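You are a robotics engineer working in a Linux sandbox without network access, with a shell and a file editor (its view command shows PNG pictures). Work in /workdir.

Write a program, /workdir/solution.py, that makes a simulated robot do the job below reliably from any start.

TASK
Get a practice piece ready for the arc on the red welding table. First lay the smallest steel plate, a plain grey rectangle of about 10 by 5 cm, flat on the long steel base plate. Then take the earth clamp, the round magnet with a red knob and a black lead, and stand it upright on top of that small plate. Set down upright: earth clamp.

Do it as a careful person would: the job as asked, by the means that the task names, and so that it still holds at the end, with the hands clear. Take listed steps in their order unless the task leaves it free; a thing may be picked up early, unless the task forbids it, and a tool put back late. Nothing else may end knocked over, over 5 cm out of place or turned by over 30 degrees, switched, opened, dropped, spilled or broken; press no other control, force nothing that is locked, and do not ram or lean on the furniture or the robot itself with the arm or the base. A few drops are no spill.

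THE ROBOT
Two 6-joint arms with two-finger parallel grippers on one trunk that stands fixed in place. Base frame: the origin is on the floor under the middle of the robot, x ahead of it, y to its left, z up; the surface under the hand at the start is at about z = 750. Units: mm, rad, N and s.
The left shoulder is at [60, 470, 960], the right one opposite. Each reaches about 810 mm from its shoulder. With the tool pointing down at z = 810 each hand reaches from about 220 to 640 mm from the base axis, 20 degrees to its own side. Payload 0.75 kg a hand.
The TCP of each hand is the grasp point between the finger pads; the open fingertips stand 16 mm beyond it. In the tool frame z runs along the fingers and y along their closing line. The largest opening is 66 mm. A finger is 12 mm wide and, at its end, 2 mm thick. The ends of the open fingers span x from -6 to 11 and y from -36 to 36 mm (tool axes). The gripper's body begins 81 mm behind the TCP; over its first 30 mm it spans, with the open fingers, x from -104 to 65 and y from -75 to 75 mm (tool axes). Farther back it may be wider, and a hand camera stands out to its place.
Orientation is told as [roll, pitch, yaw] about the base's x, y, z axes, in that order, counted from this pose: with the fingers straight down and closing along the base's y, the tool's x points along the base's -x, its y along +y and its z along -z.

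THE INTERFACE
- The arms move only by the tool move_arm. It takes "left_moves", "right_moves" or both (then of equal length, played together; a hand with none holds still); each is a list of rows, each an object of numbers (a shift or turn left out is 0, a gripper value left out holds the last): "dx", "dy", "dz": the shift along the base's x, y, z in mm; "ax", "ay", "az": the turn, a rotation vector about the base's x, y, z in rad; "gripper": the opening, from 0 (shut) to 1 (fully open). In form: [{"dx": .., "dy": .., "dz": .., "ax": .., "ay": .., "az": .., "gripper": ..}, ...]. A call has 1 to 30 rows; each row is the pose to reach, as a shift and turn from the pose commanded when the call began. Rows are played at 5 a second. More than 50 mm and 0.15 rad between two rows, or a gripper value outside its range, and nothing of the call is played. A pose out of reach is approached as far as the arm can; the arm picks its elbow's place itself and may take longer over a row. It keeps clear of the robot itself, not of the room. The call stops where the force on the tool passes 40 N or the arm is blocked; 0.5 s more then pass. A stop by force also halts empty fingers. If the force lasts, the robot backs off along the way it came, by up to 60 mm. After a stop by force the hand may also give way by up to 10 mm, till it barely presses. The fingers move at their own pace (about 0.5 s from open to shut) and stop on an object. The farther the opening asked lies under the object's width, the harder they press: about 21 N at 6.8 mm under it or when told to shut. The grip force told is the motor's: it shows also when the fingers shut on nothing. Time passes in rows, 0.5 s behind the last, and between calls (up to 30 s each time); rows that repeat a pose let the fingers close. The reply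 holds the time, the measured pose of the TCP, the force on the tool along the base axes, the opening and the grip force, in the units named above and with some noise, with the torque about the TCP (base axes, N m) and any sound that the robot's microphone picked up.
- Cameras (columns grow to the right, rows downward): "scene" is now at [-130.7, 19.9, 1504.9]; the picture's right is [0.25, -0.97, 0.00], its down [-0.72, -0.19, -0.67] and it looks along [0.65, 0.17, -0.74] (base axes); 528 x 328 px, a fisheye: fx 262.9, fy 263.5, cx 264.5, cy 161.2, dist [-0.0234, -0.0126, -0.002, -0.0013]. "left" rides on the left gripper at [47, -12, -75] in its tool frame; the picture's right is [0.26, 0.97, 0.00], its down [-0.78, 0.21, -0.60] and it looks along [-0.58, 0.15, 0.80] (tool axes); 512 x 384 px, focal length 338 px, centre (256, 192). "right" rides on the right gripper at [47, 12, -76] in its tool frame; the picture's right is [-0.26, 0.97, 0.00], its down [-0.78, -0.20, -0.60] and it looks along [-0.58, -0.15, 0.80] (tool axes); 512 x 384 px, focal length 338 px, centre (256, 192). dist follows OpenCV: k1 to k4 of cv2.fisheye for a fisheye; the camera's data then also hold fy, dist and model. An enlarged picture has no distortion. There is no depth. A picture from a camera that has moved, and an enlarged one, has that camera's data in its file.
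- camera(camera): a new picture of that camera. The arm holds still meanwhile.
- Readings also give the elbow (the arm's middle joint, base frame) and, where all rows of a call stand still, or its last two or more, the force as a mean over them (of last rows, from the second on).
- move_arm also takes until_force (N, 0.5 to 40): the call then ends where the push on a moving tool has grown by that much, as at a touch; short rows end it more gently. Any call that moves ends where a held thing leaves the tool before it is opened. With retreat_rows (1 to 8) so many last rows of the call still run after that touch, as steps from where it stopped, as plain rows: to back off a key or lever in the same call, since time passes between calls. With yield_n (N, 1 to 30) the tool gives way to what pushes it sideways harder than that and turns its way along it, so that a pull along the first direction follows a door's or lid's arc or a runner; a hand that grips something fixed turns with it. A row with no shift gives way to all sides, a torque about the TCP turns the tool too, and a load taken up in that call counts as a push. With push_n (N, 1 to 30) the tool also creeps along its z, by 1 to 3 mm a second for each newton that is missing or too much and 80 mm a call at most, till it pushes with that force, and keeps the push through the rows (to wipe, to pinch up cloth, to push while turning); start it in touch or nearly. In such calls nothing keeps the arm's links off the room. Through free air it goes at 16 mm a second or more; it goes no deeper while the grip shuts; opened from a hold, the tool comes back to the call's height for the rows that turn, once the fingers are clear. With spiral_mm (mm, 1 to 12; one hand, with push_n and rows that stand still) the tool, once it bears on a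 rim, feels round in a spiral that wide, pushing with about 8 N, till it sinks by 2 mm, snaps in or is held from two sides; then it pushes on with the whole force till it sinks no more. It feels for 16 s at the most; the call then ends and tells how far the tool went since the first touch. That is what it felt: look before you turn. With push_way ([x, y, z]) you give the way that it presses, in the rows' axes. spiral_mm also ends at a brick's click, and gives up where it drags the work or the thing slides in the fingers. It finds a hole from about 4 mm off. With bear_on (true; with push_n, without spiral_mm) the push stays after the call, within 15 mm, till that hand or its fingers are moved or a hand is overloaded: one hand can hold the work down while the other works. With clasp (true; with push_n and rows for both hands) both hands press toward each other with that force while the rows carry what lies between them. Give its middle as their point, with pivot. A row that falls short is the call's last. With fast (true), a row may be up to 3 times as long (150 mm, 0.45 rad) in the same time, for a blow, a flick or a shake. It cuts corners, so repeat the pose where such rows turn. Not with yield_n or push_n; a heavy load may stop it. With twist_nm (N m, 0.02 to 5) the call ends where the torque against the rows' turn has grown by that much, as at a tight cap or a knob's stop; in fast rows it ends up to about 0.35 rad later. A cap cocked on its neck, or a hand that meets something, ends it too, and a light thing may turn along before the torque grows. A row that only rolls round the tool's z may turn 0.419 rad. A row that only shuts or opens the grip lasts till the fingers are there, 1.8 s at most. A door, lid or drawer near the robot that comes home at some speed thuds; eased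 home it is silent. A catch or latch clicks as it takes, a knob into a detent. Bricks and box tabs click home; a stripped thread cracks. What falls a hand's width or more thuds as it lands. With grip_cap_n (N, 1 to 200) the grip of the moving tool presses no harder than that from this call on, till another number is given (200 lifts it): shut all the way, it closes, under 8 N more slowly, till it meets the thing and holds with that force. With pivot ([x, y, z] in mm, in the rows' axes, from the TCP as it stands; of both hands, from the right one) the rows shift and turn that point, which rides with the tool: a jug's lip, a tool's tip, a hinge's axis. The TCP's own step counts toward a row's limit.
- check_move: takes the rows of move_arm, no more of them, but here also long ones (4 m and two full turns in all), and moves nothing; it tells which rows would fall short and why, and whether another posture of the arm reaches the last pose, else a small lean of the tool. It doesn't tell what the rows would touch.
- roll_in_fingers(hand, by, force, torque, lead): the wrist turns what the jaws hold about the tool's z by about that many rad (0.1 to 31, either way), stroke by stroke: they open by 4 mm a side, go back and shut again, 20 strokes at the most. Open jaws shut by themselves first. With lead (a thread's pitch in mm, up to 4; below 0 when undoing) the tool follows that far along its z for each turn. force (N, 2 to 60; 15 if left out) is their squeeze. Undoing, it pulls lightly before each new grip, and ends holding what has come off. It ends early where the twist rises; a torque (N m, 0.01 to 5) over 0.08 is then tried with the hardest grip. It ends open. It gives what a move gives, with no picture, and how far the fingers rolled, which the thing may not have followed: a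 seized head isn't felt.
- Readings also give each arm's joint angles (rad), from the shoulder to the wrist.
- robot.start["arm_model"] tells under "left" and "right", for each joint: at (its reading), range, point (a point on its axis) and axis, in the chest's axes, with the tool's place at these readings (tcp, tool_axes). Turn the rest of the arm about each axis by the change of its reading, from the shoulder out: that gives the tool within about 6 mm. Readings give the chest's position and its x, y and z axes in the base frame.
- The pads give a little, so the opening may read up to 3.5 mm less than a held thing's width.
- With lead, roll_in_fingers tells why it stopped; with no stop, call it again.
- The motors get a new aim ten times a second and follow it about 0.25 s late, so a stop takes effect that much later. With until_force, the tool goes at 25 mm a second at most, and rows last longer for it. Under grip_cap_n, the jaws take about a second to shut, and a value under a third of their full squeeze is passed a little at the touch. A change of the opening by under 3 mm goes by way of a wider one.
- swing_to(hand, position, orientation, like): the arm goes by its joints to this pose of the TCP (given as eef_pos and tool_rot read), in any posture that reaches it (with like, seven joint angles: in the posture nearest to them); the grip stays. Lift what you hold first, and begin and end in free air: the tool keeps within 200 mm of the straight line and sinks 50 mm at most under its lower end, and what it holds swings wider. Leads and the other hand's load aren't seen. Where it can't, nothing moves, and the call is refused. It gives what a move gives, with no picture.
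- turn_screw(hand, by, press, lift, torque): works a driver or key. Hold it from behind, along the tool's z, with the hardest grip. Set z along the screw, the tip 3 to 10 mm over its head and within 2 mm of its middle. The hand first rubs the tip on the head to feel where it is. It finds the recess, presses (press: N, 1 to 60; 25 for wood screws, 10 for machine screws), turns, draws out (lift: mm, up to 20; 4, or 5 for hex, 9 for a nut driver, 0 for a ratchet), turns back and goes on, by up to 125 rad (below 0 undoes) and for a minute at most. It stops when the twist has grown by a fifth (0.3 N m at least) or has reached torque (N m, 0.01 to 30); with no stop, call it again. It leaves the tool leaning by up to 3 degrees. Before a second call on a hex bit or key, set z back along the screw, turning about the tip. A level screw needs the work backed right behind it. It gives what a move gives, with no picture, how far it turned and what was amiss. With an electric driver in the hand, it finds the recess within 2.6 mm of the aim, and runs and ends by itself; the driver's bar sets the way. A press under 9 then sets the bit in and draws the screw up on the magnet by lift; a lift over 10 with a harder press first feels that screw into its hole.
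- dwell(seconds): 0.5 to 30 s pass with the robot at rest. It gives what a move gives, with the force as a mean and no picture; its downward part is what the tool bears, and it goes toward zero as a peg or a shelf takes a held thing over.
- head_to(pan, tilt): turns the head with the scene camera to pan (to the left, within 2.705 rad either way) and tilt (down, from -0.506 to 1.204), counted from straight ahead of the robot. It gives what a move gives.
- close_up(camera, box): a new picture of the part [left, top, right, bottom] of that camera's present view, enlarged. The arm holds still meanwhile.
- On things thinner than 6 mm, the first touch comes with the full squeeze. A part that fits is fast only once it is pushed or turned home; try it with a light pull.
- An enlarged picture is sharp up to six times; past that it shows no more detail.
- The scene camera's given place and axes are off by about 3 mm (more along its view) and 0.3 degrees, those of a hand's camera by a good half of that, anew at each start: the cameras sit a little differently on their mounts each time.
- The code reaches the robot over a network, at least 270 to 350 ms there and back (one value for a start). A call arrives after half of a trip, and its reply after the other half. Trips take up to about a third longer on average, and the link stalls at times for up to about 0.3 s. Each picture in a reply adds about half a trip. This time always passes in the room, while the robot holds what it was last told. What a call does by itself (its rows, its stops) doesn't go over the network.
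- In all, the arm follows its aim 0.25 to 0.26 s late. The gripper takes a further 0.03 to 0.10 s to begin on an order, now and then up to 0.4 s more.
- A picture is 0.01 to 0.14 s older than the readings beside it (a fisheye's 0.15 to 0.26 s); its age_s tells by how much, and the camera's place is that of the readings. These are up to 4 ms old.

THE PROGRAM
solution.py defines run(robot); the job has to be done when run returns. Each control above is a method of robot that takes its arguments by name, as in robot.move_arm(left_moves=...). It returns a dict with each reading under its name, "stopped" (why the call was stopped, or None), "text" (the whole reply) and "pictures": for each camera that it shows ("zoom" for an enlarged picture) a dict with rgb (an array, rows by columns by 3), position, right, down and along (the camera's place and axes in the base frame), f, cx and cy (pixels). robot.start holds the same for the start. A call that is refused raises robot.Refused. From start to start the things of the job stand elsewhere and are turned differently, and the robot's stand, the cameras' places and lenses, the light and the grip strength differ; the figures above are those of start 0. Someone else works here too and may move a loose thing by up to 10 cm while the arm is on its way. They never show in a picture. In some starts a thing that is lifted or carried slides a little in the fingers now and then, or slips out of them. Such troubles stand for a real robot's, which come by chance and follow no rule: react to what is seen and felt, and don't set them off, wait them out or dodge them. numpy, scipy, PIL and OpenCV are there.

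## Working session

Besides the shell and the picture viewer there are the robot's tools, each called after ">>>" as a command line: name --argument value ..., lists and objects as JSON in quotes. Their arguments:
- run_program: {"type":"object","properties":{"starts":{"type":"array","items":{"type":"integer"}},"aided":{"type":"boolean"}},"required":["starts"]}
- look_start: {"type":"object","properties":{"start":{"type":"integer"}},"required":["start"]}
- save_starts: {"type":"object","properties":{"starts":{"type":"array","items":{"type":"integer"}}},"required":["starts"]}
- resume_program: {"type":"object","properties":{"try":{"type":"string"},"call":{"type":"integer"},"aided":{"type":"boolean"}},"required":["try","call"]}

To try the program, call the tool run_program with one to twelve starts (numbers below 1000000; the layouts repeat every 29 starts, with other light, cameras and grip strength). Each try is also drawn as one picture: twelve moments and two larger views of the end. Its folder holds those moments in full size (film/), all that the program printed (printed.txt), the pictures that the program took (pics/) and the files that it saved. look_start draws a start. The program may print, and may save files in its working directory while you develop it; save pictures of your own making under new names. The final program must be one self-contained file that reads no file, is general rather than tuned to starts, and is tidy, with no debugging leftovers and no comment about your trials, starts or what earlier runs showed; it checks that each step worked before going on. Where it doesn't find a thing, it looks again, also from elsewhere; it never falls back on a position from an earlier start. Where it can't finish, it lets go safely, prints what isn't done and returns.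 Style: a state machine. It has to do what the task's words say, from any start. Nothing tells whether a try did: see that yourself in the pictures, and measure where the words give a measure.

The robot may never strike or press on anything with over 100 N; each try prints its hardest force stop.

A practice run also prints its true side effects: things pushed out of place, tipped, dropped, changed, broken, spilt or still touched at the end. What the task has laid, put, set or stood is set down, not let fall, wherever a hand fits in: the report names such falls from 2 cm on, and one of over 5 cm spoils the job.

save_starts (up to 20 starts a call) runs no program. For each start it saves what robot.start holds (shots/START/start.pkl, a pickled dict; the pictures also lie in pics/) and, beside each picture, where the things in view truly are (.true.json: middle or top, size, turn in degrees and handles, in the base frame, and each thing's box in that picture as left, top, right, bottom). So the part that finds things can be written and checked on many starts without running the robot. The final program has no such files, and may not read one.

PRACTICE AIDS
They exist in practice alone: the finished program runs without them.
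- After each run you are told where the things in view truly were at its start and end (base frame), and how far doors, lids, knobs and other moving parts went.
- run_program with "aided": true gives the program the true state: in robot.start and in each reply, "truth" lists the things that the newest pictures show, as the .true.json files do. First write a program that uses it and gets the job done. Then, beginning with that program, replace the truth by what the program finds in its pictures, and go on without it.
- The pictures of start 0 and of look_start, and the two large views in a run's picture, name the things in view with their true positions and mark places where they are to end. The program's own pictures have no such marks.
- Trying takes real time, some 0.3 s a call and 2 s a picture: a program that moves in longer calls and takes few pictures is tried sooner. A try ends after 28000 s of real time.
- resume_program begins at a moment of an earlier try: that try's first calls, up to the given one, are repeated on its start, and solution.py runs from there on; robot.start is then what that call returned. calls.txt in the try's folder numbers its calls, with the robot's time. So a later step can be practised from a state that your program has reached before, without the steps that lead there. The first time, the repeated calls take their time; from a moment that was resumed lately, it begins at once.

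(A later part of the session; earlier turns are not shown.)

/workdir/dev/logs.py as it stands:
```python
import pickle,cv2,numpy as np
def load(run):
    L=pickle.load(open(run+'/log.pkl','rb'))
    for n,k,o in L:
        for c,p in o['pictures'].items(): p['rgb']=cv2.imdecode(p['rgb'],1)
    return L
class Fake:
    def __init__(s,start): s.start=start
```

```bash
cd /workdir; cat dev/p1_see.py; cat dev/build.py dev/sum.sh dev/pics.py dev/hd.py; ls; ls tries 2>/dev/null | tail -15
```

```text
"""Lay the small steel plate on the base plate, then stand the earth clamp on it.

The head camera maps the table.  Hand pictures are matched to that map to learn where
the hand truly is, and each thing is measured again just before it is gripped or used.
Lengths are in mm.  A hand pose is [x, y, z, yaw, pitch]; pitch < 0 leans the tips forward.
"""
import copy
from dataclasses import dataclass

import cv2
import numpy as np
from scipy import ndimage
from scipy.spatial.transform import Rotation

TABLE = 750.0
AREA = np.array([[170.0, -480.0], [850.0, 520.0]])     # the part of the table that is mapped
STAND_FRONT, STAND_HEIGHTS = 177.5, (790.0, 833.0)     # the robot's stand overhangs the table

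BASE_SIZE = np.array([470.0, 185.0, 8.0])
COUPON_SIZE = np.array([100.0, 50.0, 6.0])             # the small plate
KNOB_HEIGHT, KNOB_WIDTH = 47.0, 32.0                   # where the clamp is gripped
KNOB_RINGS = np.array([(13, 37), (16, 43), (16, 52), (13, 56)], float)     # radius, height
NECK_RINGS = np.array([(12, 14), (12, 23)], float)
DISC_RINGS = np.array([(24, 0), (23.5, 14)], float)

UP = np.array([0.0, 0.0, 1.0])


# ---------------------------------------------------------------- geometry

def unit(v):
    return v / np.maximum(np.linalg.norm(v, axis=-1, keepdims=True), 1e-9)


def turn(vector):
    return Rotation.from_rotvec(vector).as_matrix()


def turn_vector(matrix):
    return Rotation.from_matrix(matrix).as_rotvec()


def wrap(angle, period=2 * np.pi):
    return (angle + period / 2) % period - period / 2


def heading(yaw):
    return np.stack([np.cos(yaw), np.sin(yaw), np.zeros_like(yaw, float)], -1)


def lattice(*ranges):
    return np.stack(np.meshgrid(*ranges, indexing="ij"), -1).astype(float)


def square(centre, half):
    return centre[:3] + lattice([-half, half], [-half, half], [0]).reshape(-1, 3)


def tool_axes(yaw, pitch):
    """The tool's x, y and z as columns."""
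    yaw, pitch = np.broadcast_arrays(yaw, pitch)
    ahead, cos, sin = heading(yaw), np.cos(pitch)[..., None], np.sin(pitch)[..., None]
    return np.stack([sin * UP - cos * ahead, heading(yaw + np.pi / 2), -sin * ahead - cos * UP], -1)


def climb(score, start, spread, blurs):
    """Cross-entropy search for the best score(tries, blur), from blurred to sharp."""
    random = np.random.default_rng(0)
    mean, cover = np.array(start, float), np.diag(np.square(spread))
    for blur in np.repeat(blurs, 6):
        tries = random.multivariate_normal(mean, cover, 40 * len(mean), check_valid="ignore")
        best = tries[np.argsort(-score(tries, blur))[:5 * len(mean)]]
        cover = 0.45 * cover + 0.55 * (best - mean).T @ (best - mean) / len(best)
        mean = best.mean(0)
    return mean


@dataclass
class Slab:
    """A steel plate: the middle of its top face and the way of its long side."""
    top: np.ndarray
    yaw: float
    size: np.ndarray

    def axes(self):
        return turn(self.yaw * UP)

    def local(self, points):
        return (points - self.top) @ self.axes()

    def outside(self, points):
        """How far points lie outside the outline; negative within it."""
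        return (abs(self.local(points)) - self.size / 2)[..., :2].max(-1)

    def corners(self):
        box = lattice([-0.5, 0.5], [-0.5, 0.5], [-1, 0]).reshape(-1, 3)
        return self.top + (box * self.size) @ self.axes().T


@dataclass
class Clamp:
    """The earth clamp: the middle of its knob and the way from its foot to the knob."""
    knob: np.ndarray
    axis: np.ndarray

    def foot(self):
        return self.knob - KNOB_HEIGHT * self.axis

    def tilt(self):
        return np.arccos(np.clip(self.axis[2], -1, 1))

    def hull(self):
        across = unit(np.cross(self.axis, [0.6, 0.8, 0.1]))
        ring = turn(np.outer(np.arange(12) * np.pi / 6, self.axis)) @ across
        return np.concatenate([self.foot() + z * self.axis + r * ring
                               for r, z in np.r_[DISC_RINGS, KNOB_RINGS]])


# ---------------------------------------------------------------- pictures

def blurred(image, sigma):
    return cv2.GaussianBlur(image, (0, 0), float(sigma)).reshape(image.shape)


def lookup(image, pixels):
    """Bilinear samples of an image at an array of (column, row) places."""
    places = pixels.reshape(-1, pixels.shape[-2], 2).astype(np.float32)
    values = cv2.remap(image, places, None, cv2.INTER_LINEAR)
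    return values.reshape(pixels.shape[:-1] + image.shape[2:])


def edge_field(rgb):
    """Edge strength from 0 to 1, as a vector at twice the angle of the edge's normal."""
    down, right = np.gradient(blurred(np.sqrt(rgb.astype(np.float32)), 0.8), axis=(0, 1))
    field = np.stack([(right ** 2 - down ** 2).sum(-1), (2 * right * down).sum(-1)], -1)
    strength = np.sqrt(np.linalg.norm(field, axis=-1, keepdims=True))
    return field / (strength * (strength + 0.25) + 1e-6)


def roughness(rgb):
    """Fine detail from 0 to 1; soft shadows and sheen don't count."""
    tone = np.sqrt(rgb.astype(np.float32))
    detail = np.linalg.norm(blurred(tone, 0.9) - blurred(tone, 1.5), axis=-1)
    return detail ** 2 / (detail ** 2 + 0.01)


def redness(rgb):
    log = np.log(rgb.astype(np.float32) + 10)
    return log[..., 0] - log[..., 1:].max(-1)


class View:
    """A pinhole picture, its camera's place, and which pixels are not covered."""

    def __init__(self, picture):
        self.rgb = np.ascontiguousarray(picture["rgb"])
        self.pos = np.array(picture["position"], float)
        axes = np.transpose([picture[name] for name in ("right", "down", "along")])
        self.axes = Rotation.from_matrix(axes).as_matrix()
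        self.focal = picture["f"]
        self.centre = np.array([picture["cx"], picture["cy"]]) - 0.5
        self.free = np.full(self.rgb.shape[:2], 255, np.uint8)
        self.layers = {}

    def placed(self, pos, axes):
        other = copy.copy(self)
        other.pos, other.axes = pos, axes
        return other

    def project(self, points):
        local = (points - self.pos) @ self.axes
        return self.centre + self.focal * local[..., :2] / np.maximum(local[..., 2:], 1.0)

    def without(self, points, margin=5):
        """This view with the convex body round the points marked as covering it."""
        other = copy.copy(self)
        other.free = self.free.copy()
        hull = cv2.convexHull(self.project(points).round().astype(np.int32))
        cv2.fillConvexPoly(other.free, hull, 0)
        cv2.polylines(other.free, [hull], True, 0, 2 * margin + 1)
        return other

    def shows(self, points):
        shown = lookup(self.free, self.project(points)) > 250
        ray = self.pos - points
        for height in STAND_HEIGHTS:
            share = (height - points[..., 2]) / np.maximum(ray[..., 2], 1.0)
            shown &= (share < 0) | (points[..., 0] + share * ray[..., 0] > STAND_FRONT + 3)
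        return shown

    def colours(self, points, step):
        """The colours of a grid of points that lie step mm apart."""
        pixels = step * self.focal / np.linalg.norm(self.pos - points.mean((0, 1)))
        return lookup(self.layer(np.copy, np.clip(round(0.7 * pixels) / 2, 0.3, 3)), self.project(points))

    def layer(self, kind, blur):
        if (kind, blur) not in self.layers:
            self.layers[kind, blur] = blurred(kind(self.rgb), blur)
        return self.layers[kind, blur]

    def edge_match(self, pixels, normals, blur):
        """How strong the picture's edges are at these pixels, across these unit normals."""
        field = lookup(self.layer(edge_field, blur), pixels)
        x, y = normals[..., 0], normals[..., 1]
        return np.maximum(field[..., 0] * (x * x - y * y) + field[..., 1] * 2 * x * y, 0)


# ---------------------------------------------------------------- finding things

def level_grid(centre, reach, step):
    span = np.arange(-reach, reach + step / 2, step)
    return centre + lattice(span, span, [0])[:, :, 0]


def within(points, centre, reach):
    on_table = ((points[..., :2] > AREA[0]) & (points[..., :2] < AREA[1] - 70)).all(-1)
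    return on_table & (np.linalg.norm(points - centre, axis=-1) <= reach)


def find_stand(view):
    """How far ahead, and how skew, the head camera shows the stand's front edge."""
    across = np.linspace(-250, 350, 120)

    def score(tries, blur):
        x, y, z = np.broadcast_arrays(STAND_FRONT + tries[:, :1] - tries[:, 1:] * across, across, STAND_HEIGHTS[1])
        pixels, red = view.project(np.stack([x, y, z], -1)), view.layer(redness, blur)
        return (lookup(red, pixels - [0, blur]) - lookup(red, pixels + [0, blur])).mean(-1)

    return climb(score, [0, 0], [5.0, 0.006], [3, 1])


def search_slab(view, size, centre, reach, step, plain):
    """Rectangles of that size near centre, seen from above; the likeliest first."""
    points = level_grid(centre, step * np.ceil((reach + 0.6 * size[0]) / step), step)
    shown = cv2.erode(view.shows(points).astype(np.float32), np.ones((7, 7)))
    rgb = view.colours(points, step)
    layers = np.dstack([edge_field(rgb), plain * roughness(rgb), shown])
    near = within(points, centre, reach).astype(np.uint8)
    middle, (length, width) = len(points) // 2, (size[:2] / step / 2).round().astype(int)
    inner = (2 * width - 9, 2 * length - 9)
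    found = []
    for yaw in np.linspace(0, np.pi, int(1.5 * length), endpoint=False):
        spin = cv2.getRotationMatrix2D((middle, middle), -np.degrees(yaw), 1)
        first, second, rough, seen = cv2.split(cv2.warpAffine(layers, spin, shown.shape))
        across = first * np.cos(2 * yaw) - second * np.sin(2 * yaw)
        weakness = 0.0
        for axis, sign, away, half in ((1, 1, width, length), (0, -1, length, width)):
            line = cv2.dilate(np.maximum(sign * across, 0), np.ones(np.roll((3, 1), axis)))
            line = cv2.blur(seen * line + (1 - seen) * 0.45, np.roll((2 * half - 1, 1), axis).tolist())
            weak = 0.25 / (line * line + 1e-3)
            weakness = weakness + np.roll(weak, away, axis) + np.roll(weak, -away, axis)
        share = cv2.blur(seen, inner)
        score = 1 / np.sqrt(weakness) - cv2.blur(seen * rough, inner) / (abs(share) + 1e-6)
        score[(share < 0.2) | (cv2.warpAffine(near, spin, shown.shape) == 0)] = -1
        cell = np.unravel_index(score.argmax(), score.shape)
        top = centre + turn(yaw * UP) @ np.r_[np.array(cell) - middle, 0] * step
        found.append((score[cell], Slab(top, yaw, size)))
    slabs = []
    for score, slab in sorted(found, key=lambda pair: -pair[0]):
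        if score > 0.25 and all(np.linalg.norm(slab.top - other.top) > 15 for other in slabs):
            slabs.append(slab)
    return slabs[:3]


def fit_slab(view, slab, spread=3.0):
    """How clear each visible side is, and the slab, once it is laid onto the picture's edges."""
    lines, ways, sides = [], [], []
    for side, outward in enumerate(heading(np.arange(4) * np.pi / 2)):
        way = np.cross(UP, outward)
        edge = (outward + np.linspace(-0.92, 0.92, 24)[:, None] * way) * slab.size / 2
        facing = (slab.local(view.pos) - edge[0]) @ outward > 0
        for depth in (0, slab.size[2]) if facing else (0,):
            lines.append(edge - depth * UP)
            ways.append([way])
            sides.append(side)
    lines, ways, sides = np.array(lines), np.array(ways), np.array(sides)
    shown = view.shows(slab.top + lines @ slab.axes().T)

    def match(tries, blur):
        axes = turn(-tries[:, 2:] * UP)[:, None]
        points = np.c_[tries[:, :2], np.full(len(tries), slab.top[2])][:, None, None] + lines @ axes
        pixels = view.project(points)
        along = unit(view.project(points + ways @ axes) - pixels)
        return shown * view.edge_match(pixels, along[..., ::-1] * [1, -1], blur)

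    scale = view.focal / np.linalg.norm(slab.top - view.pos)
    blurs = np.maximum(np.round(np.array([2.0, 1.0, 0.4]) * scale), 0.7)
    best = climb(lambda tries, blur: match(tries, blur).sum((1, 2)), [*slab.top[:2], slab.yaw],
                 [spread, spread, 1.7 * spread / slab.size[0]], blurs)
    counts = shown.sum(-1)
    clear = match(best[None], blurs[-1])[0].sum(-1) / np.maximum(counts, 1)
    visible = [clear[(sides == side) & (counts > 4)].max() for side in set(sides[counts > 4])]
    note("sides", visible)
    return np.array(visible if len(visible) > 2 else [0.0]), Slab(np.r_[best[:2], slab.top[2]], best[2], slab.size)


def slid(view, point, height):
    """The point at that height which looks to be in the same place."""
    return view.pos + (point - view.pos) * (height - view.pos[2]) / (point[..., 2:] - view.pos[2])


def find_base(view):
    centre = np.r_[AREA.mean(0), TABLE + BASE_SIZE[2]]
    for guess in search_slab(view, BASE_SIZE, centre, 330, 5.0, plain=False):
        sides, base = fit_slab(view, guess)
        if sides.min() > 0.3:
            return base
    return None


def find_coupon(view, base, near, reach):
    """The plain rectangle near that place, on the table or on the base plate."""
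    def level(point):
        return (base.top[2] if base.outside(point) < 0 else TABLE) + COUPON_SIZE[2]

    for guess in search_slab(view, COUPON_SIZE, np.r_[near[:2], level(near)], reach, 2.0, plain=True):
        guess.top = slid(view, guess.top, level(guess.top))
        sides, coupon = fit_slab(view, guess)
        if sides.min() > 0.25 and sides.mean() > 0.52:
            return coupon
    return None


def confirm_coupon(view, middle, yaws):
    """The small plate where it is expected; there a side may be faint or hidden."""
    fits = []
    for yaw in yaws:
        _, rough = fit_slab(view, Slab(middle, yaw, COUPON_SIZE), spread=7.0)
        sides, coupon = fit_slab(view, rough, spread=1.5)
        fits.append((np.sqrt(sides).mean() ** 2, coupon))
    score, coupon = max(fits, key=lambda fit: fit[0])
    note("under", sorted(fit[0] for fit in fits))
    return coupon if score > 0.4 else None


def outline(view, knobs, axes, rings):
    """Points on the outline of a turned part of the clamp, and their normals in the picture."""
    sight = knobs + axes * (rings[:, 1].mean() - KNOB_HEIGHT) - view.pos
    lean = rings[:, 0].max() / np.linalg.norm(sight, axis=-1)[:, None, None]
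    first = unit(np.cross(sight, view.axes[:, 1]))
    normals = heading(np.arange(36) * np.pi / 18) @ np.stack([first, np.cross(unit(sight), first), first], 1)
    normals -= lean * unit(sight)[:, None]
    along = (normals * axes[:, None]).sum(-1, keepdims=True)
    radial = normals - along * axes[:, None]
    ring = rings[(along * rings[:, 1] + np.linalg.norm(radial, axis=-1, keepdims=True) * rings[:, 0]).argmax(-1)]
    points = knobs[:, None] + axes[:, None] * (ring[..., 1:] - KNOB_HEIGHT) + unit(radial) * ring[..., :1]
    return points, unit(normals @ view.axes[:, :2])


def clamp_match(view, knobs, axes, blur):
    """How well the knob, the neck and the disc of each guess lie on the picture's edges."""
    matches = []
    for rings, red, covers in ((KNOB_RINGS, True, ()), (NECK_RINGS, True, ((0, 19),)),
                               (DISC_RINGS, False, ((0, 19), (-28, 13))),
                               (DISC_RINGS[1:], False, ((0, 19), (-28, 13)))):
        points, normals = outline(view, knobs, axes, rings)
        usual = points.mean(0)
        shown = view.shows(usual)
        for height, radius in covers:
            ball = (knobs + height * axes).mean(0) - view.pos
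            shown &= np.linalg.norm(np.cross(unit(usual - view.pos), ball), axis=-1) > radius
        pixels = view.project(points)
        if red:
            inside, outside = (lookup(view.layer(redness, blur), pixels + side * blur * normals) for side in (-1, 1))
            match = np.tanh((inside - outside) / 0.3)
        else:
            match = view.edge_match(pixels, normals, blur)
        matches.append((match * shown).sum(-1) / max(shown.sum(), 14))
    return np.array(matches)


def fit_clamp(view, guess, shift, depth, tilt):
    """The clamp's pose near a guess (within about these spreads), and the fit's score."""
    sight = unit(guess.knob - view.pos)
    first = unit(np.cross(sight, view.axes[:, 1]))
    ways = np.array([first, np.cross(sight, first), sight])
    sideways = unit(np.cross(guess.axis, first))
    leans = np.array([sideways, np.cross(guess.axis, sideways)])

    def poses(tries):
        return guess.knob + tries[:, :3] @ ways, unit(guess.axis + tries[:, 3:] @ leans)

    def score(tries, blur):
        return np.average(clamp_match(view, *poses(tries), blur), 0, [2.0, 0.7, 1.0, 1.0])

    scale = view.focal / np.linalg.norm(guess.knob - view.pos)
    blurs = np.maximum(np.round(np.array([2.0, 1.0, 0.5, 0.3]) * scale), 1)
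    best = climb(score, np.zeros(5), [shift, shift, depth, tilt, tilt], blurs)[None]
    knobs, axes = poses(best)
    note("clamp parts", clamp_match(view, knobs, axes, blurs[-1])[:, 0])
    return score(best, blurs[-1])[0], Clamp(knobs[0], axes[0])


def red_spots(view, centre, reach, count):
    """The places on the level through centre that look most like the red knob."""
    points = level_grid(centre, reach + 20, 2.0)
    disc = cv2.getStructuringElement(cv2.MORPH_ELLIPSE, (11, 11))
    score = blurred(cv2.erode(redness(view.colours(points, 2.0)), disc), 1.5)
    score[~view.shows(points) | ~within(points, centre, reach)] = -9
    spots = []
    for _ in range(count):
        cell = np.unravel_index(score.argmax(), score.shape)
        note("spot", score[cell])
        spots.append(points[cell])
        score[np.linalg.norm(points - points[cell], axis=-1) < 45] = -9
    return spots


def find_clamp(view, near, reach, depth):
    """The standing clamp whose knob looks to be near that place, give or take depth along the sight."""
    for spot in red_spots(view, near, reach, 1):
        score, clamp = fit_clamp(view, Clamp(spot, UP), 3.0, depth, 0.06)
        if score > 0.45:
            return clamp
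    return None
import sys,re
s=''.join(open(f'/workdir/dev/{n}.py').read() for n in('p1_see','p2_map','p3_arm','p4_job'))
if 'final' in sys.argv:
    s=re.sub(r'^ *note\(.*\n','',s,flags=re.M)
else:
    s=re.sub(r'( *)print\(f"\{state.__name__\}: \{setback\}"\)',r'\g<0>;note("SETBACK",str(setback))',s)
    s+=open('/workdir/dev/rec.py').read()
    for x in sys.argv[1:]: s+='\n'+open(x).read()
open('/workdir/solution.py','w').write(s)
#!/bin/bash
# short digest of a run: dev/sum.sh 008
python3 - "$@" <<'P'
import sys,glob,re
for d in sorted(glob.glob(f'/workdir/runs/{sys.argv[1]}_start*'),key=lambda s:int(s.split('start')[-1])):
    T=open(d+'/trace.txt').read().split('\n');o=[];mx=0
    for l in T:
        l=re.sub(' +',' ',l.strip())
        m=re.search(r'F \[(.*?)\]',l)
        if m: mx=max(mx,sum(float(x)**2 for x in m[1].split(','))**.5)
        if l.startswith('plan'):
            v=re.findall(r'\[(.*?)\]',l);o.append(' '.join(l.split()[:3])+' p'+v[0].split()[4])
        if l.startswith('touch'): o.append('t'+l.split()[1])
        if l.startswith('held'): o.append('held'+l.split()[1])
        if l.startswith('SETBACK'): o.append('!!'+l[8:40])
        if l.startswith('stands'): last=l
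        if l.startswith('reg'): o.append('r'+re.sub(r'\[.*?\]','',l).split()[1][1:])
        if l.startswith('cpu'): o.append(l)
    print(d.split('/')[-1][9:],' '.join(o),f'Fmax {mx:.0f}',last)
P
import sys; sys.path.insert(0,'/workdir/dev')
from logs import load; from mont import mont
ims=[];cache={}
for a in sys.argv[1:]:
    r,ii=a.split(':');L=cache.setdefault(r,None) or load('/workdir/runs/'+r);cache[r]=L
    for i in ii.split(','): ims+= [p['rgb'] for p in L[int(i)][2]['pictures'].values()][-1:]
mont(ims,'/tmp/m.png',min(3,len(ims)))
import sys,time,glob; sys.path.insert(0,'dev')
from logs import *; from mont import mont
for n in('p1_see','p2_map','p3_arm','p4_job'): exec(open(f'dev/{n}.py').read())
np.set_printoptions(precision=2,suppress=True,linewidth=170)
N=[]
def note(*a): N.append(a)
def pop(only=None):
    s=' '.join(f'{a[0]}='+' '.join(str(np.round(np.float64(b),2)) for b in a[1:]) for a in N if only is None or a[0] in only); N.clear(); return s
class Play:
    Refused=KeyError
    def __init__(s,L): s.start=L[0][2];s.L=L;s.i=0
    def camera(s,camera): return s.L[s.i][2]
def zooms(L,first=6):
    sh,sk=find_stand(View(L[first][2]['pictures']['zoom']));Q=turn(-sk*UP);piv=np.array([STAND_FRONT,0,0])
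    def z(i):
        v=View(L[i][2]['pictures']['zoom']);return v.placed(piv+Q@(v.pos-piv-[sh,0,0]),Q@v.axes)
    return z
def truth(L,i): return {t['name']:t for t in L[i][2]['truth']}
dev
pics
runs
shots
solution.py
start0
trace.txt
```

```bash
cd /workdir; ls runs | tail -14; ls runs/009_start102 runs/009_start102/film; cat dev/rec.py; cat dev/ed.py; cat runs/009_start102/calls.txt | head -5
```

```text
008_start6
008_start8
009_start102
009_start213
009_start22
009_start23
009_start24
009_start25
009_start26
009_start27
009_start28
009_start324
009_start435
009_start546
runs/009_start102:
calls.txt
film
film.png
log.pkl
pics
printed.txt
solution.py
trace.txt

runs/009_start102/film:
00_0s.png
01_23s.png
02_40s.png
03_64s.png
04_88s.png
05_114s.png
06_137s.png
07_173s.png
08_217s.png
09_274s.png
10_326s.png
11_394s.png

import pickle as _pk, time as _tm
_out=open('trace.txt','w')
def _fmt(a):
    if isinstance(a,Slab): return f'slab({_fmt(a.top)} {np.degrees(a.yaw):.1f})'
    if isinstance(a,Clamp): return f'clamp({_fmt(a.knob)} {_fmt(a.axis)})'
    if isinstance(a,str) or a is None: return str(a)
    return np.array2string(np.round(np.asarray(a,float),2),separator=' ',max_line_width=400,suppress_small=True).replace('  ',' ').replace('  ',' ')
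def note(*a): print('   ',*map(_fmt,a),file=_out,flush=True)
class _Rec:
    def __init__(s,r): s.r=r; s.start=r.start; s.Refused=r.Refused; s.log=[('start',{},r.start)]
    def __getattr__(s,n):
        def f(**k):
            o=getattr(s.r,n)(**k); s.log.append((n,k,o))
            h=[h for h in('left','right') if h+'_moves' in k]
            if h:
                h=h[0];A=[a for a in _job.rig.arms if a.side==h][0];_job.rig.readings.update(o)
                print(f'#{len(s.log)-1} t={o["t"]} {h[0]} n={len(k[h+"_moves"])}',_fmt(A.pose()),'F',o[h+'_force'],'w',o[h+'_gripper_width'],o['stopped'] or '',[l for l in o['text'].split('\n') if not l.startswith(('left','right','t:','chest','head','stopped'))] or '',file=_out,flush=True)
            else:
                print(f'#{len(s.log)-1}',n,k.get('camera',''),[(t['name'][-6:],t['centre'],t['yaw'],t['tilt']) for t in o.get('truth',[]) if t['name'] in('steel coupon','magnetic earth clamp')] or '',file=_out,flush=True)
            return o
        return f
def run(robot):
    global _job
    r=_Rec(robot)
    try:
        _job=Job(r);_job.run()
    finally:
        note('cpu',_tm.process_time())
        for n,k,o in r.log:
            o['pictures']={c:{**p,'rgb':cv2.imencode('.png',p['rgb'])[1]} for c,p in o.get('pictures',{}).items()}
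        _pk.dump(r.log,open('log.pkl','wb'))
def sub(f,a,b):
    f=f'/workdir/dev/{f}.py';s=open(f).read(); assert s.count(a)==1,(f,a,s.count(a)); open(f,'w').write(s.replace(a,b))
def between(f,a,b,new):
    f=f'/workdir/dev/{f}.py';s=open(f).read(); assert s.count(a)==1,(a,s.count(a)); i=s.index(a); j=s.index(b,i) if b else len(s); open(f,'w').write(s[:i]+new+s[j:])
1 3.5 s move_arm
2 5.9 s move_arm
3 7.4 s head_to
4 8.7 s dwell
5 9.0 s camera
```

View /workdir/runs/009_start102/film.png

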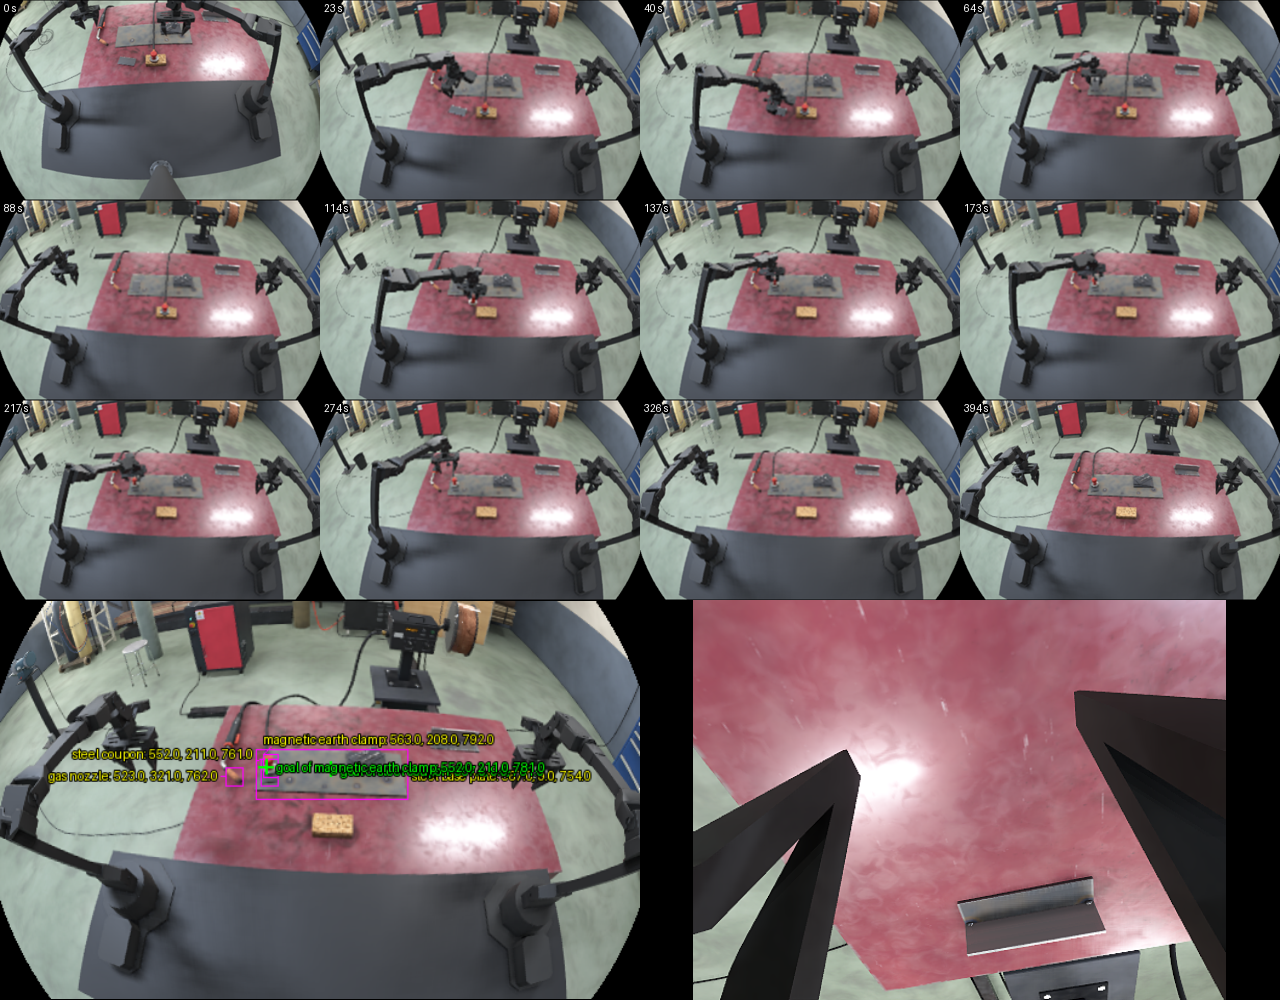

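```bash
cd /workdir; grep -v "reg\|sides\|clamp parts\|spot" runs/009_start102/trace.txt | cut -c1-170 | sed -n 1,125p
```

```text
    state survey
#1 t=3.5 r n=14 [ 330.9 -469.4 1004.1 -0.  0.01] F [10.9, 0.5, 0.5] w 65.9  
#2 t=5.9 l n=8 [ 329.2 469.5 1002.1 -0.  0. ] F [14.3, -1.6, 1.8] w 66.0  
#3 head_to  
#4 dwell  
#5 camera scene 
#6 close_up scene 
#7 close_up scene 
#8 close_up scene 
#9 close_up scene 
    found slab([565.1 2.54 758. ] 90.1) slab([364.51 156.64 756. ] 76.0) clamp([349.92 3.56 822.22] [ 0.03 -0. 1. ])
    state choose
    stands [-149.17 -34.07 0. ] 775.24 1.5
    state reach_coupon
    plan 10.23 left [364.51 156.64 766. -1.82 0. ] [544.76 192.51 774.  0.  0. ]
#10 t=16.1 l n=12 [365.8 159.4 926.6 -0.4 -0.01] F [-11.9, 13.7, -2.1] w 66.0  
#11 camera left 
#12 t=22.7 l n=14 [363.08 154.24 926.92 -1.81 -0. ] F [7.5, -6.9, -1.7] w 66.0  
#13 t=24.7 l n=6 [370.74 189.69 874.62 -1.82 -0.01] F [4.1, -3.3, 5.1] w 66.0  
#14 camera left 
    under [0.69 0.69 0.69]
    seen coupon [-0.61 -0.65 0. ] 0.1
#15 t=28.8 l n=7 [364.99 158.18 796.57 -1.81 0.01] F [-9.0, 10.8, 4.4] w 66.0  
#16 t=30.0 l n=2 [365.02 155.2 796.46 -1.82 -0. ] F [-3.7, 4.0, 4.1] w 66.0  
#17 camera left 
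    under [0.66 0.66 0.66]
    seen coupon [0.35 1.54 0. ] 0.28
    state grip_coupon
#18 t=32.9 l n=4 [362.4 158.68 782.81 -1.81 0. ] F [1.1, -1.6, 5.6] w 66.0  
#19 t=34.1 l n=2 [362.72 157.09 780.17 -1.81 -0. ] F [-11.5, 9.4, 4.9] w 66.0  
#20 t=35.4 l n=2 [364.77 155.85 778.31 -1.81 -0.01] F [-8.8, 7.7, 5.6] w 66.0  
#21 t=36.6 l n=2 [365.19 157.68 774.25 -1.8 0. ] F [-8.6, 8.9, 4.4] w 66.0  
#22 t=37.8 l n=2 [364.49 158.25 772.85 -1.81 0. ] F [-5.3, 4.0, 5.3] w 66.0  
#23 t=39.0 l n=2 [365. 157.66 771.94 -1.81 0. ] F [-2.1, 1.3, 5.2] w 66.0  
#24 t=40.2 l n=2 [365.33 157.58 769.09 -1.81 -0. ] F [-1.2, -0.8, 5.4] w 66.0  
#25 t=41.4 l n=2 [365.05 157.69 767.16 -1.81 -0. ] F [-1.3, 0.7, 5.3] w 66.0  
#26 t=42.6 l n=2 [365.47 157.91 766.03 -1.81 -0. ] F [-1.6, -0.5, 10.3] w 66.0  
#27 t=43.8 l n=2 [365.57 157.91 765.93 -1.81 -0. ] F [-4.5, 3.3, 14.4] w 66.0  
#28 t=45.0 l n=2 [365.57 157.91 765.93 -1.81 -0. ] F [-5.4, 3.7, 20.2] w 66.0  
#29 t=46.3 l n=2 [365.57 157.91 765.93 -1.81 -0. ] F [-1.2, 0.0, 13.6] w 66.0  
    touch -0.07 2.
#30 t=48.1 l n=4 [365.57 157.99 766.05 -1.81 -0. ] F [-4.5, 3.7, 13.3] w 49.6  
    state carry_coupon
    path [16. 16. 16. 16. 16. 16. 16. 16. 16. 16. 16. 16. 16. 16. 16. 16. 16.]
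#31 t=50.1 l n=6 [361.39 162.24 774.65 -1.81 0.01] F [-1.1, -0.4, -13.4] w 50.2  
#32 t=51.9 l n=5 [366.25 157.59 789. -1.81 -0. ] F [1.5, -2.0, -11.5] w 50.2  
#33 t=55.1 l n=12 [429.88 169.79 797.91 -1.14 0. ] F [-14.6, 11.9, 0.4] w 50.2  
#34 t=58.1 l n=11 [480.8 184.83 789.01 -0.57 0. ] F [-18.4, 11.1, 0.3] w 50.2  
#35 t=61.2 l n=11 [534.09 196.63 787.31 0.  0. ] F [-7.9, 4.9, 2.2] w 50.2  
#36 camera left 
    state lay_coupon
#37 t=63.6 l n=3 [544.59 192.98 786.08 0.01 -0. ] F [-24.4, 13.5, 0.9] w 50.2  
#38 t=64.8 l n=2 [544.9 193.07 786.11 0.01 -0. ] F [-14.5, 8.1, 1.6] w 50.2  
#39 t=66.0 l n=2 [544.81 193.07 784.8 0.01 -0. ] F [-23.3, 12.7, 0.8] w 50.2  
#40 t=67.2 l n=2 [545.35 193. 782.47 0.  0. ] F [-24.1, 14.8, 1.3] w 50.2  
#41 t=68.5 l n=2 [544.48 193.48 780.57 0.  0.01] F [10.5, -6.1, 0.1] w 50.2  
#42 t=69.7 l n=2 [544.48 193.19 779.66 0.  0.01] F [9.3, -5.5, 0.6] w 50.2  
#43 t=70.9 l n=2 [544.9 193. 778.54 0.  0. ] F [8.3, -4.3, 1.6] w 50.2  
#44 t=72.1 l n=2 [544.9 193. 778.14 0.  0. ] F [-5.2, 3.0, 2.4] w 50.2  
#45 t=73.3 l n=2 [545.83 192.52 777.23 0. -0. ] F [5.2, -3.3, 3.4] w 50.2  
#46 t=74.5 l n=2 [545.04 192.81 774.81 0. -0. ] F [-5.0, 2.3, 2.6] w 50.2  
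#47 t=75.7 l n=2 [546.27 192.04 774.09 -0. -0.01] F [8.7, -4.7, 6.7] w 50.2  
#48 t=76.9 l n=2 [546.47 192.05 773.99 -0. -0.01] F [10.7, -5.8, 10.9] w 50.2  
#49 t=78.1 l n=2 [546.48 192.05 773.98 -0. -0.01] F [7.5, -4.4, 14.2] w 50.2  
#50 t=79.3 l n=2 [546.48 192.05 773.98 -0. -0.01] F [5.1, -2.8, 10.2] w 50.2  
    touch 0.04 2.
    state let_go
#51 t=81.8 l n=4 [546.59 190.25 774.29 -0. -0.01] F [12.7, -8.5, 1.6] w 65.2  
#52 t=85.0 l n=12 [544.73 192.4 898.7 -0.  0.02] F [-1.7, 0.8, -9.5] w 65.6  
    state survey
#53 t=88.4 l n=13 [ 333.14 467.24 1023.12 -0.  -0.02] F [14.6, -1.5, 3.6] w 65.6  
#54 close_up scene 
#55 close_up scene 
#56 close_up scene 
    found slab([565.13 2.54 758. ] 90.1) slab([546.31 191.95 764. ] 0.2) clamp([349.95 3.56 822.17] [ 0.03 -0. 1. ])
    state choose
    stands [-190.86 -187.61 -0. ] 775.19 1.49
    state reach_clamp
    plan 2.11 left [349.95 3.56 822.17 -0.4 -0.1 ] [546.31 191.95 811. -0.02 -0.1 ]
#57 t=95.3 l n=16 [332.62 28.66 923.64 -0.4 0. ] F [-11.3, 20.8, -3.2] w 65.6  
#58 t=97.2 l n=5 [320.21 16.89 876.06 -0.4 -0.09] F [4.8, -6.9, 4.3] w 65.6  
#59 camera left 
    seen clamp [-3.35 -0.54 3.87] [ 0. -0. 1.]
#60 t=101.0 l n=5 [343.82 2.17 832.44 -0.4 -0.11] F [-10.1, 18.1, 3.4] w 65.6  
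#61 t=102.2 l n=2 [346.32 2.61 830.02 -0.4 -0.1 ] F [-11.0, 15.8, 2.3] w 65.6  
#62 camera left 
    seen clamp [-0.23 -0.02 -0.28] [ 0. -0. 1.]
    state grip_clamp
#63 t=105.3 l n=3 [346.94 3.7 826.74 -0.4 -0.1 ] F [-1.0, 1.3, 2.7] w 65.6  
#64 t=107.1 l n=4 [347.13 4.49 825.44 -0.4 -0.1 ] F [-3.6, 4.8, 4.3] w 29.2  
    state carry_clamp
    path [28. 28. 28. 28. 28. 28. 28. 28. 16. 16. 16. 16. 16. 16. 16. 16. 16. 16. 16.]
#65 t=108.8 l n=4 [347.67 6.31 830.14 -0.4 -0.08] F [-4.1, 7.1, -8.6] w 29.2  
#66 t=110.2 l n=3 [347.97 6.64 830.41 -0.4 -0.09] F [12.5, -19.7, -8.5] w 29.2  
#67 t=111.6 l n=3 [347.96 5.76 838.25 -0.39 -0.1 ] F [16.4, -25.3, -6.6] w 29.2  
#68 t=113.8 l n=7 [397.01 68.02 842.36 -0.28 -0.09] F [14.5, -20.7, -7.8] w 29.6  
#69 t=116.5 l n=9 [459.26 140.47 829.29 -0.15 -0.11] F [16.3, -16.9, -8.4] w 29.6  
#70 t=118.7 l n=7 [516.08 207.42 838.27 -0.02 -0.12] F [-18.7, 10.5, -1.8] w 29.6  
#71 camera left 
    held 0.54 [ 1.64 -0.92 -1.34] [-0.2 -0.02 -0.98] [510.26 206.74 792.59]
#72 t=122.6 l n=5 [538.94 200.26 827.62 -0.02 -0.19] F [-17.8, 11.5, 0.8] w 29.6  
    state aim_clamp
#73 camera left 
    held 0.51 [ 1.74 -1.99 -1.37] [-0.19 -0.05 -0.98] [537.02 200.71 781.71]
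#74 close_up scene 
    under [0.49 0.49 0.49]
    coupon under clamp [ 3.83 11.6 0. ]
    state stand_clamp
#75 t=126.9 l n=4 [552.19 200.22 825.43 -0.02 -0.2 ] F [-22.6, 11.9, -1.6] w 29.6  
#76 t=128.2 l n=2 [552.17 203.6 823.73 -0.02 -0.19] F [-6.5, 4.0, 1.2] w 29.6  
#77 t=129.4 l n=2 [552.31 203.61 822.22 -0.02 -0.19] F [4.0, -2.7, 4.5] w 29.6  
#78 t=130.6 l n=2 [551.83 203.61 819.1 -0.02 -0.19] F [3.8, -1.4, 3.7] w 29.6  
#79 t=131.8 l n=2 [552.01 202.72 815.38 -0.02 -0.19] F [5.2, -3.2, 3.9] w 29.6  
#80 t=133.1 l n=2 [551.93 202.52 813.97 -0.02 -0.19] F [2.2, -1.6, 3.1] w 29.6  
#81 t=134.5 l n=2 [551.75 202.62 812.65 -0.02 -0.19] F [-4.8, 1.1, 6.3] w 29.6  
#82 t=135.7 l n=2 [552.87 201.96 812.54 -0.02 -0.2 ] F [-1.7, -0.7, 9.2] w 29.6  
#83 t=136.9 l n=2 [553.61 201.59 812.12 -0.02 -0.2 ] F [-3.4, 1.0, 10.5] w 29.6  
#84 t=138.1 l n=2 [553.6 201.6 812.01 -0.02 -0.2 ] F [0.2, -0.9, 1.0] w 29.6  
    touch 2.2 2.
    state let_go
#85 t=140.3 l n=4 [553.91 201.31 811.91 -0.02 -0.2 ] F [11.4, -6.1, 1.0] w 65.4  
#86 t=142.9 l n=9 [533.49 204.91 909.68 -0.01 -0.18] F [-0.2, 2.3, -8.8] w 65.4  
    state survey
#87 t=146.2 l n=12 [ 333.07 463.78 1018.96 -0.  -0.03] F [14.8, -1.9, 3.1] w 65.4  
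#88 close_up scene 
```

```bash
cd /workdir; python3 dev/pics.py 009_start102:54,71,73,74,88,90
```

```text
(no output)
```

View /tmp/m.png

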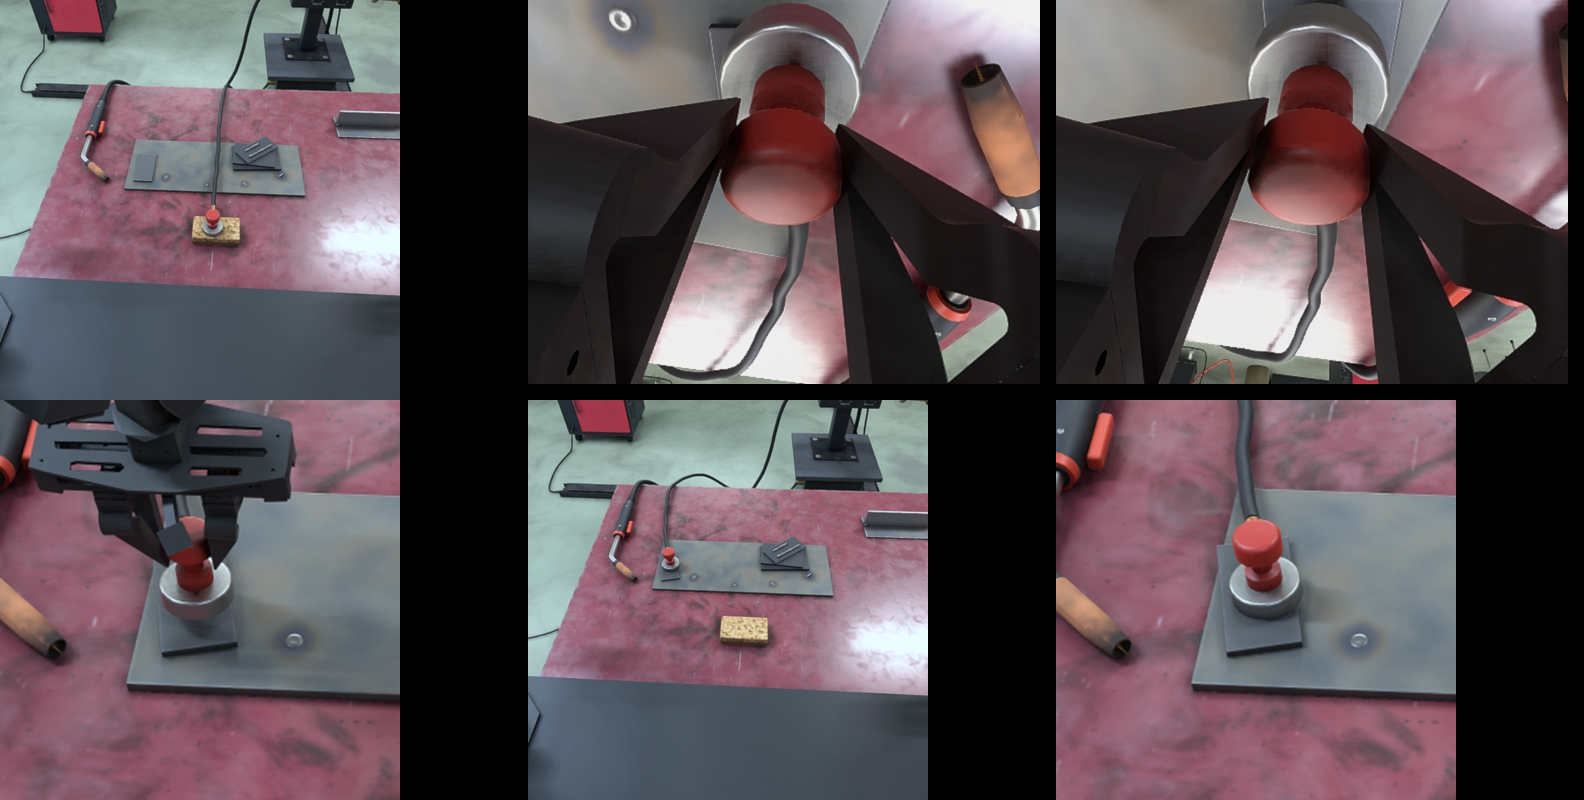

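```bash
cd /workdir; for d in runs/00[789]_*; do echo -n "${d#runs/} "; python3 - $d <<'P'
import sys,re
T=open(sys.argv[1]+'/trace.txt').read().split('\n')
f=[l for l in T if l.strip().startswith('found')]
def sl(l): return [(list(map(float,a.split())),float(b)) for a,b in re.findall(r'slab\(\[(.*?)\] (.*?)\)',l)]
s=[sl(l) for l in f if len(sl(l))==2]
b=s[0][0]
print(' | '.join(f'{c[1][0][0]-b[0][0]:.0f},{c[1][0][1]-b[0][1]:.0f},{(c[1][1]+90)%180-90:.0f}' for c in s[1:3]),'base',round(b[0][0]),round(b[0][1]), [re.sub(' +',' ',l.strip()[19:]) for l in T if 'coupon under' in l])
P
done
```

```text
007_start16 -20,69,1 | -27,63,1 base 569 -141 ['[ 0.09 -0.36 0. ]']
007_start19 -20,79,0 | -20,79,1 base 519 60 ['[0.01 0.47 0. ]']
007_start2 -19,191,0 | -18,191,0 base 519 2 ['[ 0.08 -0.01 0. ]']
007_start3 -18,186,1 | -15,185,1 base 565 -41 ['[-0.01 0.38 0. ]']
007_start6 -180,233,58 | -180,233,58 base 513 5 []
007_start7 -22,82,1 | -22,82,0 base 465 3 ['[ 0.09 -0.09 0. ]']
008_start10 -23,184,1 | -23,184,0 base 519 -43 ['[0.03 0.37 0. ]']
008_start12 -20,189,0 | -19,189,1 base 520 -39 ['[-0. 0.07 0. ]']
008_start13 -18,84,0 | -18,84,1 base 514 67 ['[0.14 0.42 0. ]']
008_start14 -20,182,0 | -20,182,0 base 468 -42 ['[ 0.11 -0.14 0. ]']
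008_start15 -17,192,0 | -16,192,-0 base 567 17 ['[0.05 0.11 0. ]']
008_start16 -19,69,0 | -20,67,1 base 569 -141 ['[ 0.08 -0.21 0. ]']
008_start20 27,181,-0 | 27,181,-0 base 519 59 ['[0.04 0.15 0. ]']
008_start21 -19,83,1 | -20,84,1 base 468 10 ['[0.13 0.1 0. ]']
008_start6 -19,194,-0 | -20,194,-1 base 513 5 ['[ 0.4 -0.15 0. ]']
008_start8 -22,180,-0 | -22,180,0 base 515 -42 ['[-0.05 1.13 0. ]']
009_start102 -19,189,0 | -15,202,13 base 565 3 ['[ 3.83 11.6 0. ]']
009_start213 -19,189,1 | -18,188,1 base 517 -44 ['[ 0.07 -0.02 0. ]']
009_start22 -15,187,0 | -15,187,0 base 569 10 ['[-0.06 -0.13 0. ]']
009_start23 -18,181,-1 | -18,181,-0 base 516 8 ['[0.02 0.17 0. ]']
009_start24 -22,179,0 | -20,178,1 base 515 7 ['[0.2 0.4 0. ]']
009_start25 -19,184,0 | -19,184,0 base 517 60 ['[0.03 0.05 0. ]']
009_start26 -261,214,-11 | -20,185,0 base 516 -1 ['[ 0.26 -0.04 0. ]']
009_start27 -20,187,-0 | -17,184,-0 base 568 -41 ['[0.05 1.11 0. ]']
009_start28 -19,190,1 | -19,190,1 base 567 -34 ['[0.01 0.34 0. ]']
009_start324 -21,81,1 | -21,81,1 base 467 63 ['[-0.12 0.65 0. ]']
009_start435 -44,194,-2 | -18,180,-0 base 516 8 ['[0.07 0.23 0. ]']
009_start546 -21,176,0 | -19,176,1 base 515 11 ['[0.11 0.03 0. ]']
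```

```bash
cd /workdir; ls shots | tr '\n' ' '; echo; ls shots/1/ shots/1/pics; python3 - <<'P'
import glob,re,json,numpy as np
for d in sorted(glob.glob('runs/00[789]_*')):
    n=int(d.split('start')[-1]); T=open(d+'/trace.txt').read().split('\n')
    f=[l for l in T if l.strip().startswith('found')][0]
    s=[np.array(list(map(float,a.split()))) for a in re.findall(r'\(\[(.*?)\]',f)]
    tr={}
    for j in glob.glob(f'shots/{n%29}/**/*.true.json',recursive=True):
        J=json.load(open(j)); J=J if isinstance(J,list) else J.get('things',J)
        for t in J: tr[t['name']]=t
    o=[]
    for k,v in zip(('steel base plate','steel coupon','magnetic earth clamp'),s):
        o.append(np.round(v[:2]-tr[k]['centre'][:2]) if k in tr else None)
    print(n,*o)
P
```

```text
0 1 10 11 12 13 14 15 16 17 18 19 2 20 21 22 23 24 25 26 27 28 3 4 5 6 7 8 9 
shots/1/:
pics
start.pkl

shots/1/pics:
000_left.json
000_left.png
000_left.true.json
000_right.json
000_right.png
000_right.true.json
000_scene.json
000_scene.png
000_scene.true.json
16 [2. 0.] [1. 3.] [-17.   2.]
19 [2. 1.] [2. 2.] [-11.   1.]
2 [ 2. -7.] [ 0. -5.] [-14.  -6.]
3 [-2. -0.] [-1. -1.] [-10.  -1.]
6 [-4. -4.] [-1. -3.] [-9. -1.]
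7 [-2. -6.] [-1. -4.] [-11.  -4.]
10 [ 2. -2.] [ 1. -0.] [-10.  -2.]
12 [3. 2.] [2. 4.] [-14.   1.]
13 [-3.  8.] [-1.  7.] [-10.   7.]
14 [ 1. -1.] [1. 1.] [-15.   0.]
15 [-0.  8.] [1. 8.] [-12.   7.]
16 [2. 0.] [1. 3.] [-17.   2.]
20 [2. 0.] [1. 1.] [-12.  -0.]
21 [1. 1.] [0. 2.] [-14.   1.]
6 [-4. -4.] [-1. -3.] [-8. -1.]
8 [-2. -1.] [-0. -1.] [-10.  -2.]
102 [-2. -6.] [-0. -6.] [-9. -5.]
213 [-0. -3.] [ 0. -1.] [-9. -2.]
22 [2. 1.] [1. 1.] [-11.  -0.]
23 [-0. -1.] [ 0. -1.] [-11.  -1.]
24 [-2. -2.] [-1. -2.] [-10.  -2.]
25 [-0.  1.] [0. 1.] [-11.   1.]
26 [ -1. -10.] [-0. -8.] [-12.  -9.]
27 [1. 0.] [1. 1.] [-11.  -0.]
28 [-0.  7.] [0. 7.] [-12.   6.]
324 [-0.  4.] [-0.  4.] [-10.   4.]
435 [-1. -1.] [-0. -1.] [-11.  -1.]
546 [-2.  2.] [-1.  2.] [-10.   3.]
```

```bash
cd /workdir; for d in runs/00[89]_*; do echo -n "${d#runs/} "; grep "held" $d/trace.txt | sed 's/  */ /g; s/ held //' | sed 's/\] \[[0-9]\{3\}.*//' | tr '\n' '|'; echo; done
```

```text
008_start10 0.55 [-0.52 -0.99 1.67] [-0.16 -0.04 -0.99|
008_start12 0.56 [ 0.47 -1.08 -0.13] [-0.09 -0.01 -1. |
008_start13 0.59 [-0.5 2.09 -1.74] [-0.01 -0.01 -1. |
008_start14 0.52 [ 1.09 -1.51 -0.63] [ 0. -0.02 -1. |
008_start15 0.58 [ 2.11 -0.48 -3.4 ] [-0.19 -0.01 -0.98|
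008_start16 0.55 [0.72 0.7 0.82] [-0.43 0.01 -0.9 |
008_start20 0.57 [-0.06 0.84 -0.91] [-0. -0. -1.|
008_start21 0.62 [-1.47 3.43 0.58] [-0.13 -0.01 -0.99|
008_start6 0.61 [-0.75 -2.64 -0.64] [-0.11 -0.04 -0.99|
008_start8 0.57 [ 0.29 -1.65 -0.49] [-0.09 -0.02 -1. |
009_start102 0.54 [ 1.64 -0.92 -1.34] [-0.2 -0.02 -0.98|0.51 [ 1.74 -1.99 -1.37] [-0.19 -0.05 -0.98|
009_start213 0.56 [-1.6 -1.97 -7.19] [-0.07 0.03 -1. |0.53 [-2.57 -2.84 -4.66] [-0.09 0.01 -1. |
009_start22 0.62 [ 1.99 -0.51 -1.9 ] [-0.09 0. -1. |0.6 [ 2.26 -0.34 -2.25] [-0.09 0.01 -1. |
009_start23 0.54 [ 0.77 -0.41 -2.16] [-0. -0.01 -1. |0.57 [ 0.63 -0.21 -1.73] [-0.01 -0. -1. |
009_start24 0.54 [ 1.05 -2.33 -1.98] [-0. -0.01 -1. |0.56 [ 1.4 -2.75 -2.16] [-0.01 -0.01 -1. |
009_start25 0.54 [ 0.9 -1.38 -1.16] [ 0. -0.01 -1. |0.54 [ 0.84 -1.44 -1.18] [-0. -0. -1.|
009_start26 0.56 [ 0.14 -1.89 -1.77] [-0. -0.01 -1. |0.56 [-0.04 -1.86 -1.33] [-0.01 -0.01 -1. |
009_start27 0.51 [ 1.21 0.25 -2.11] [-0.22 -0.04 -0.97|0.52 [-3.46 0.71 2.09] [-0.36 -0.02 -0.93|
009_start28 0.72 [6.1 2.2 6.22] [-0.17 0.07 -0.98|0.71 [6. 2.42 6.94] [-0.18 0.07 -0.98|
009_start324 0.64 [ 1.18 -0.87 -3.15] [-0.05 -0.01 -1. |0.64 [ 0.94 -1.6 -2.83] [-0.06 -0.01 -1. |
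009_start435 #35 t=57.6 l n=7 [484.44 202.77 787.3 0. -0. ] F [11.2, -5.6, -0.2] w 0.1 stopped in row 7 (left hand): thething left the tool; the commanded pose is now the measured one | SETBACK the left arm stopped in row 7 (left hand): thething left the tool; the commanded pose is now the measured one|0.6 [ 0.78 -1.58 -1.31] [-0.07 -0.03 -1. |0.57 [-0.08 -1.31 -0.63] [-0.08 -0.02 -1. |
009_start546 0.54 [ 1.6 -3.09 -2.29] [-0. -0.01 -1. |0.54 [ 1.49 -3.57 -2.31] [-0.01 -0. -1. |
```

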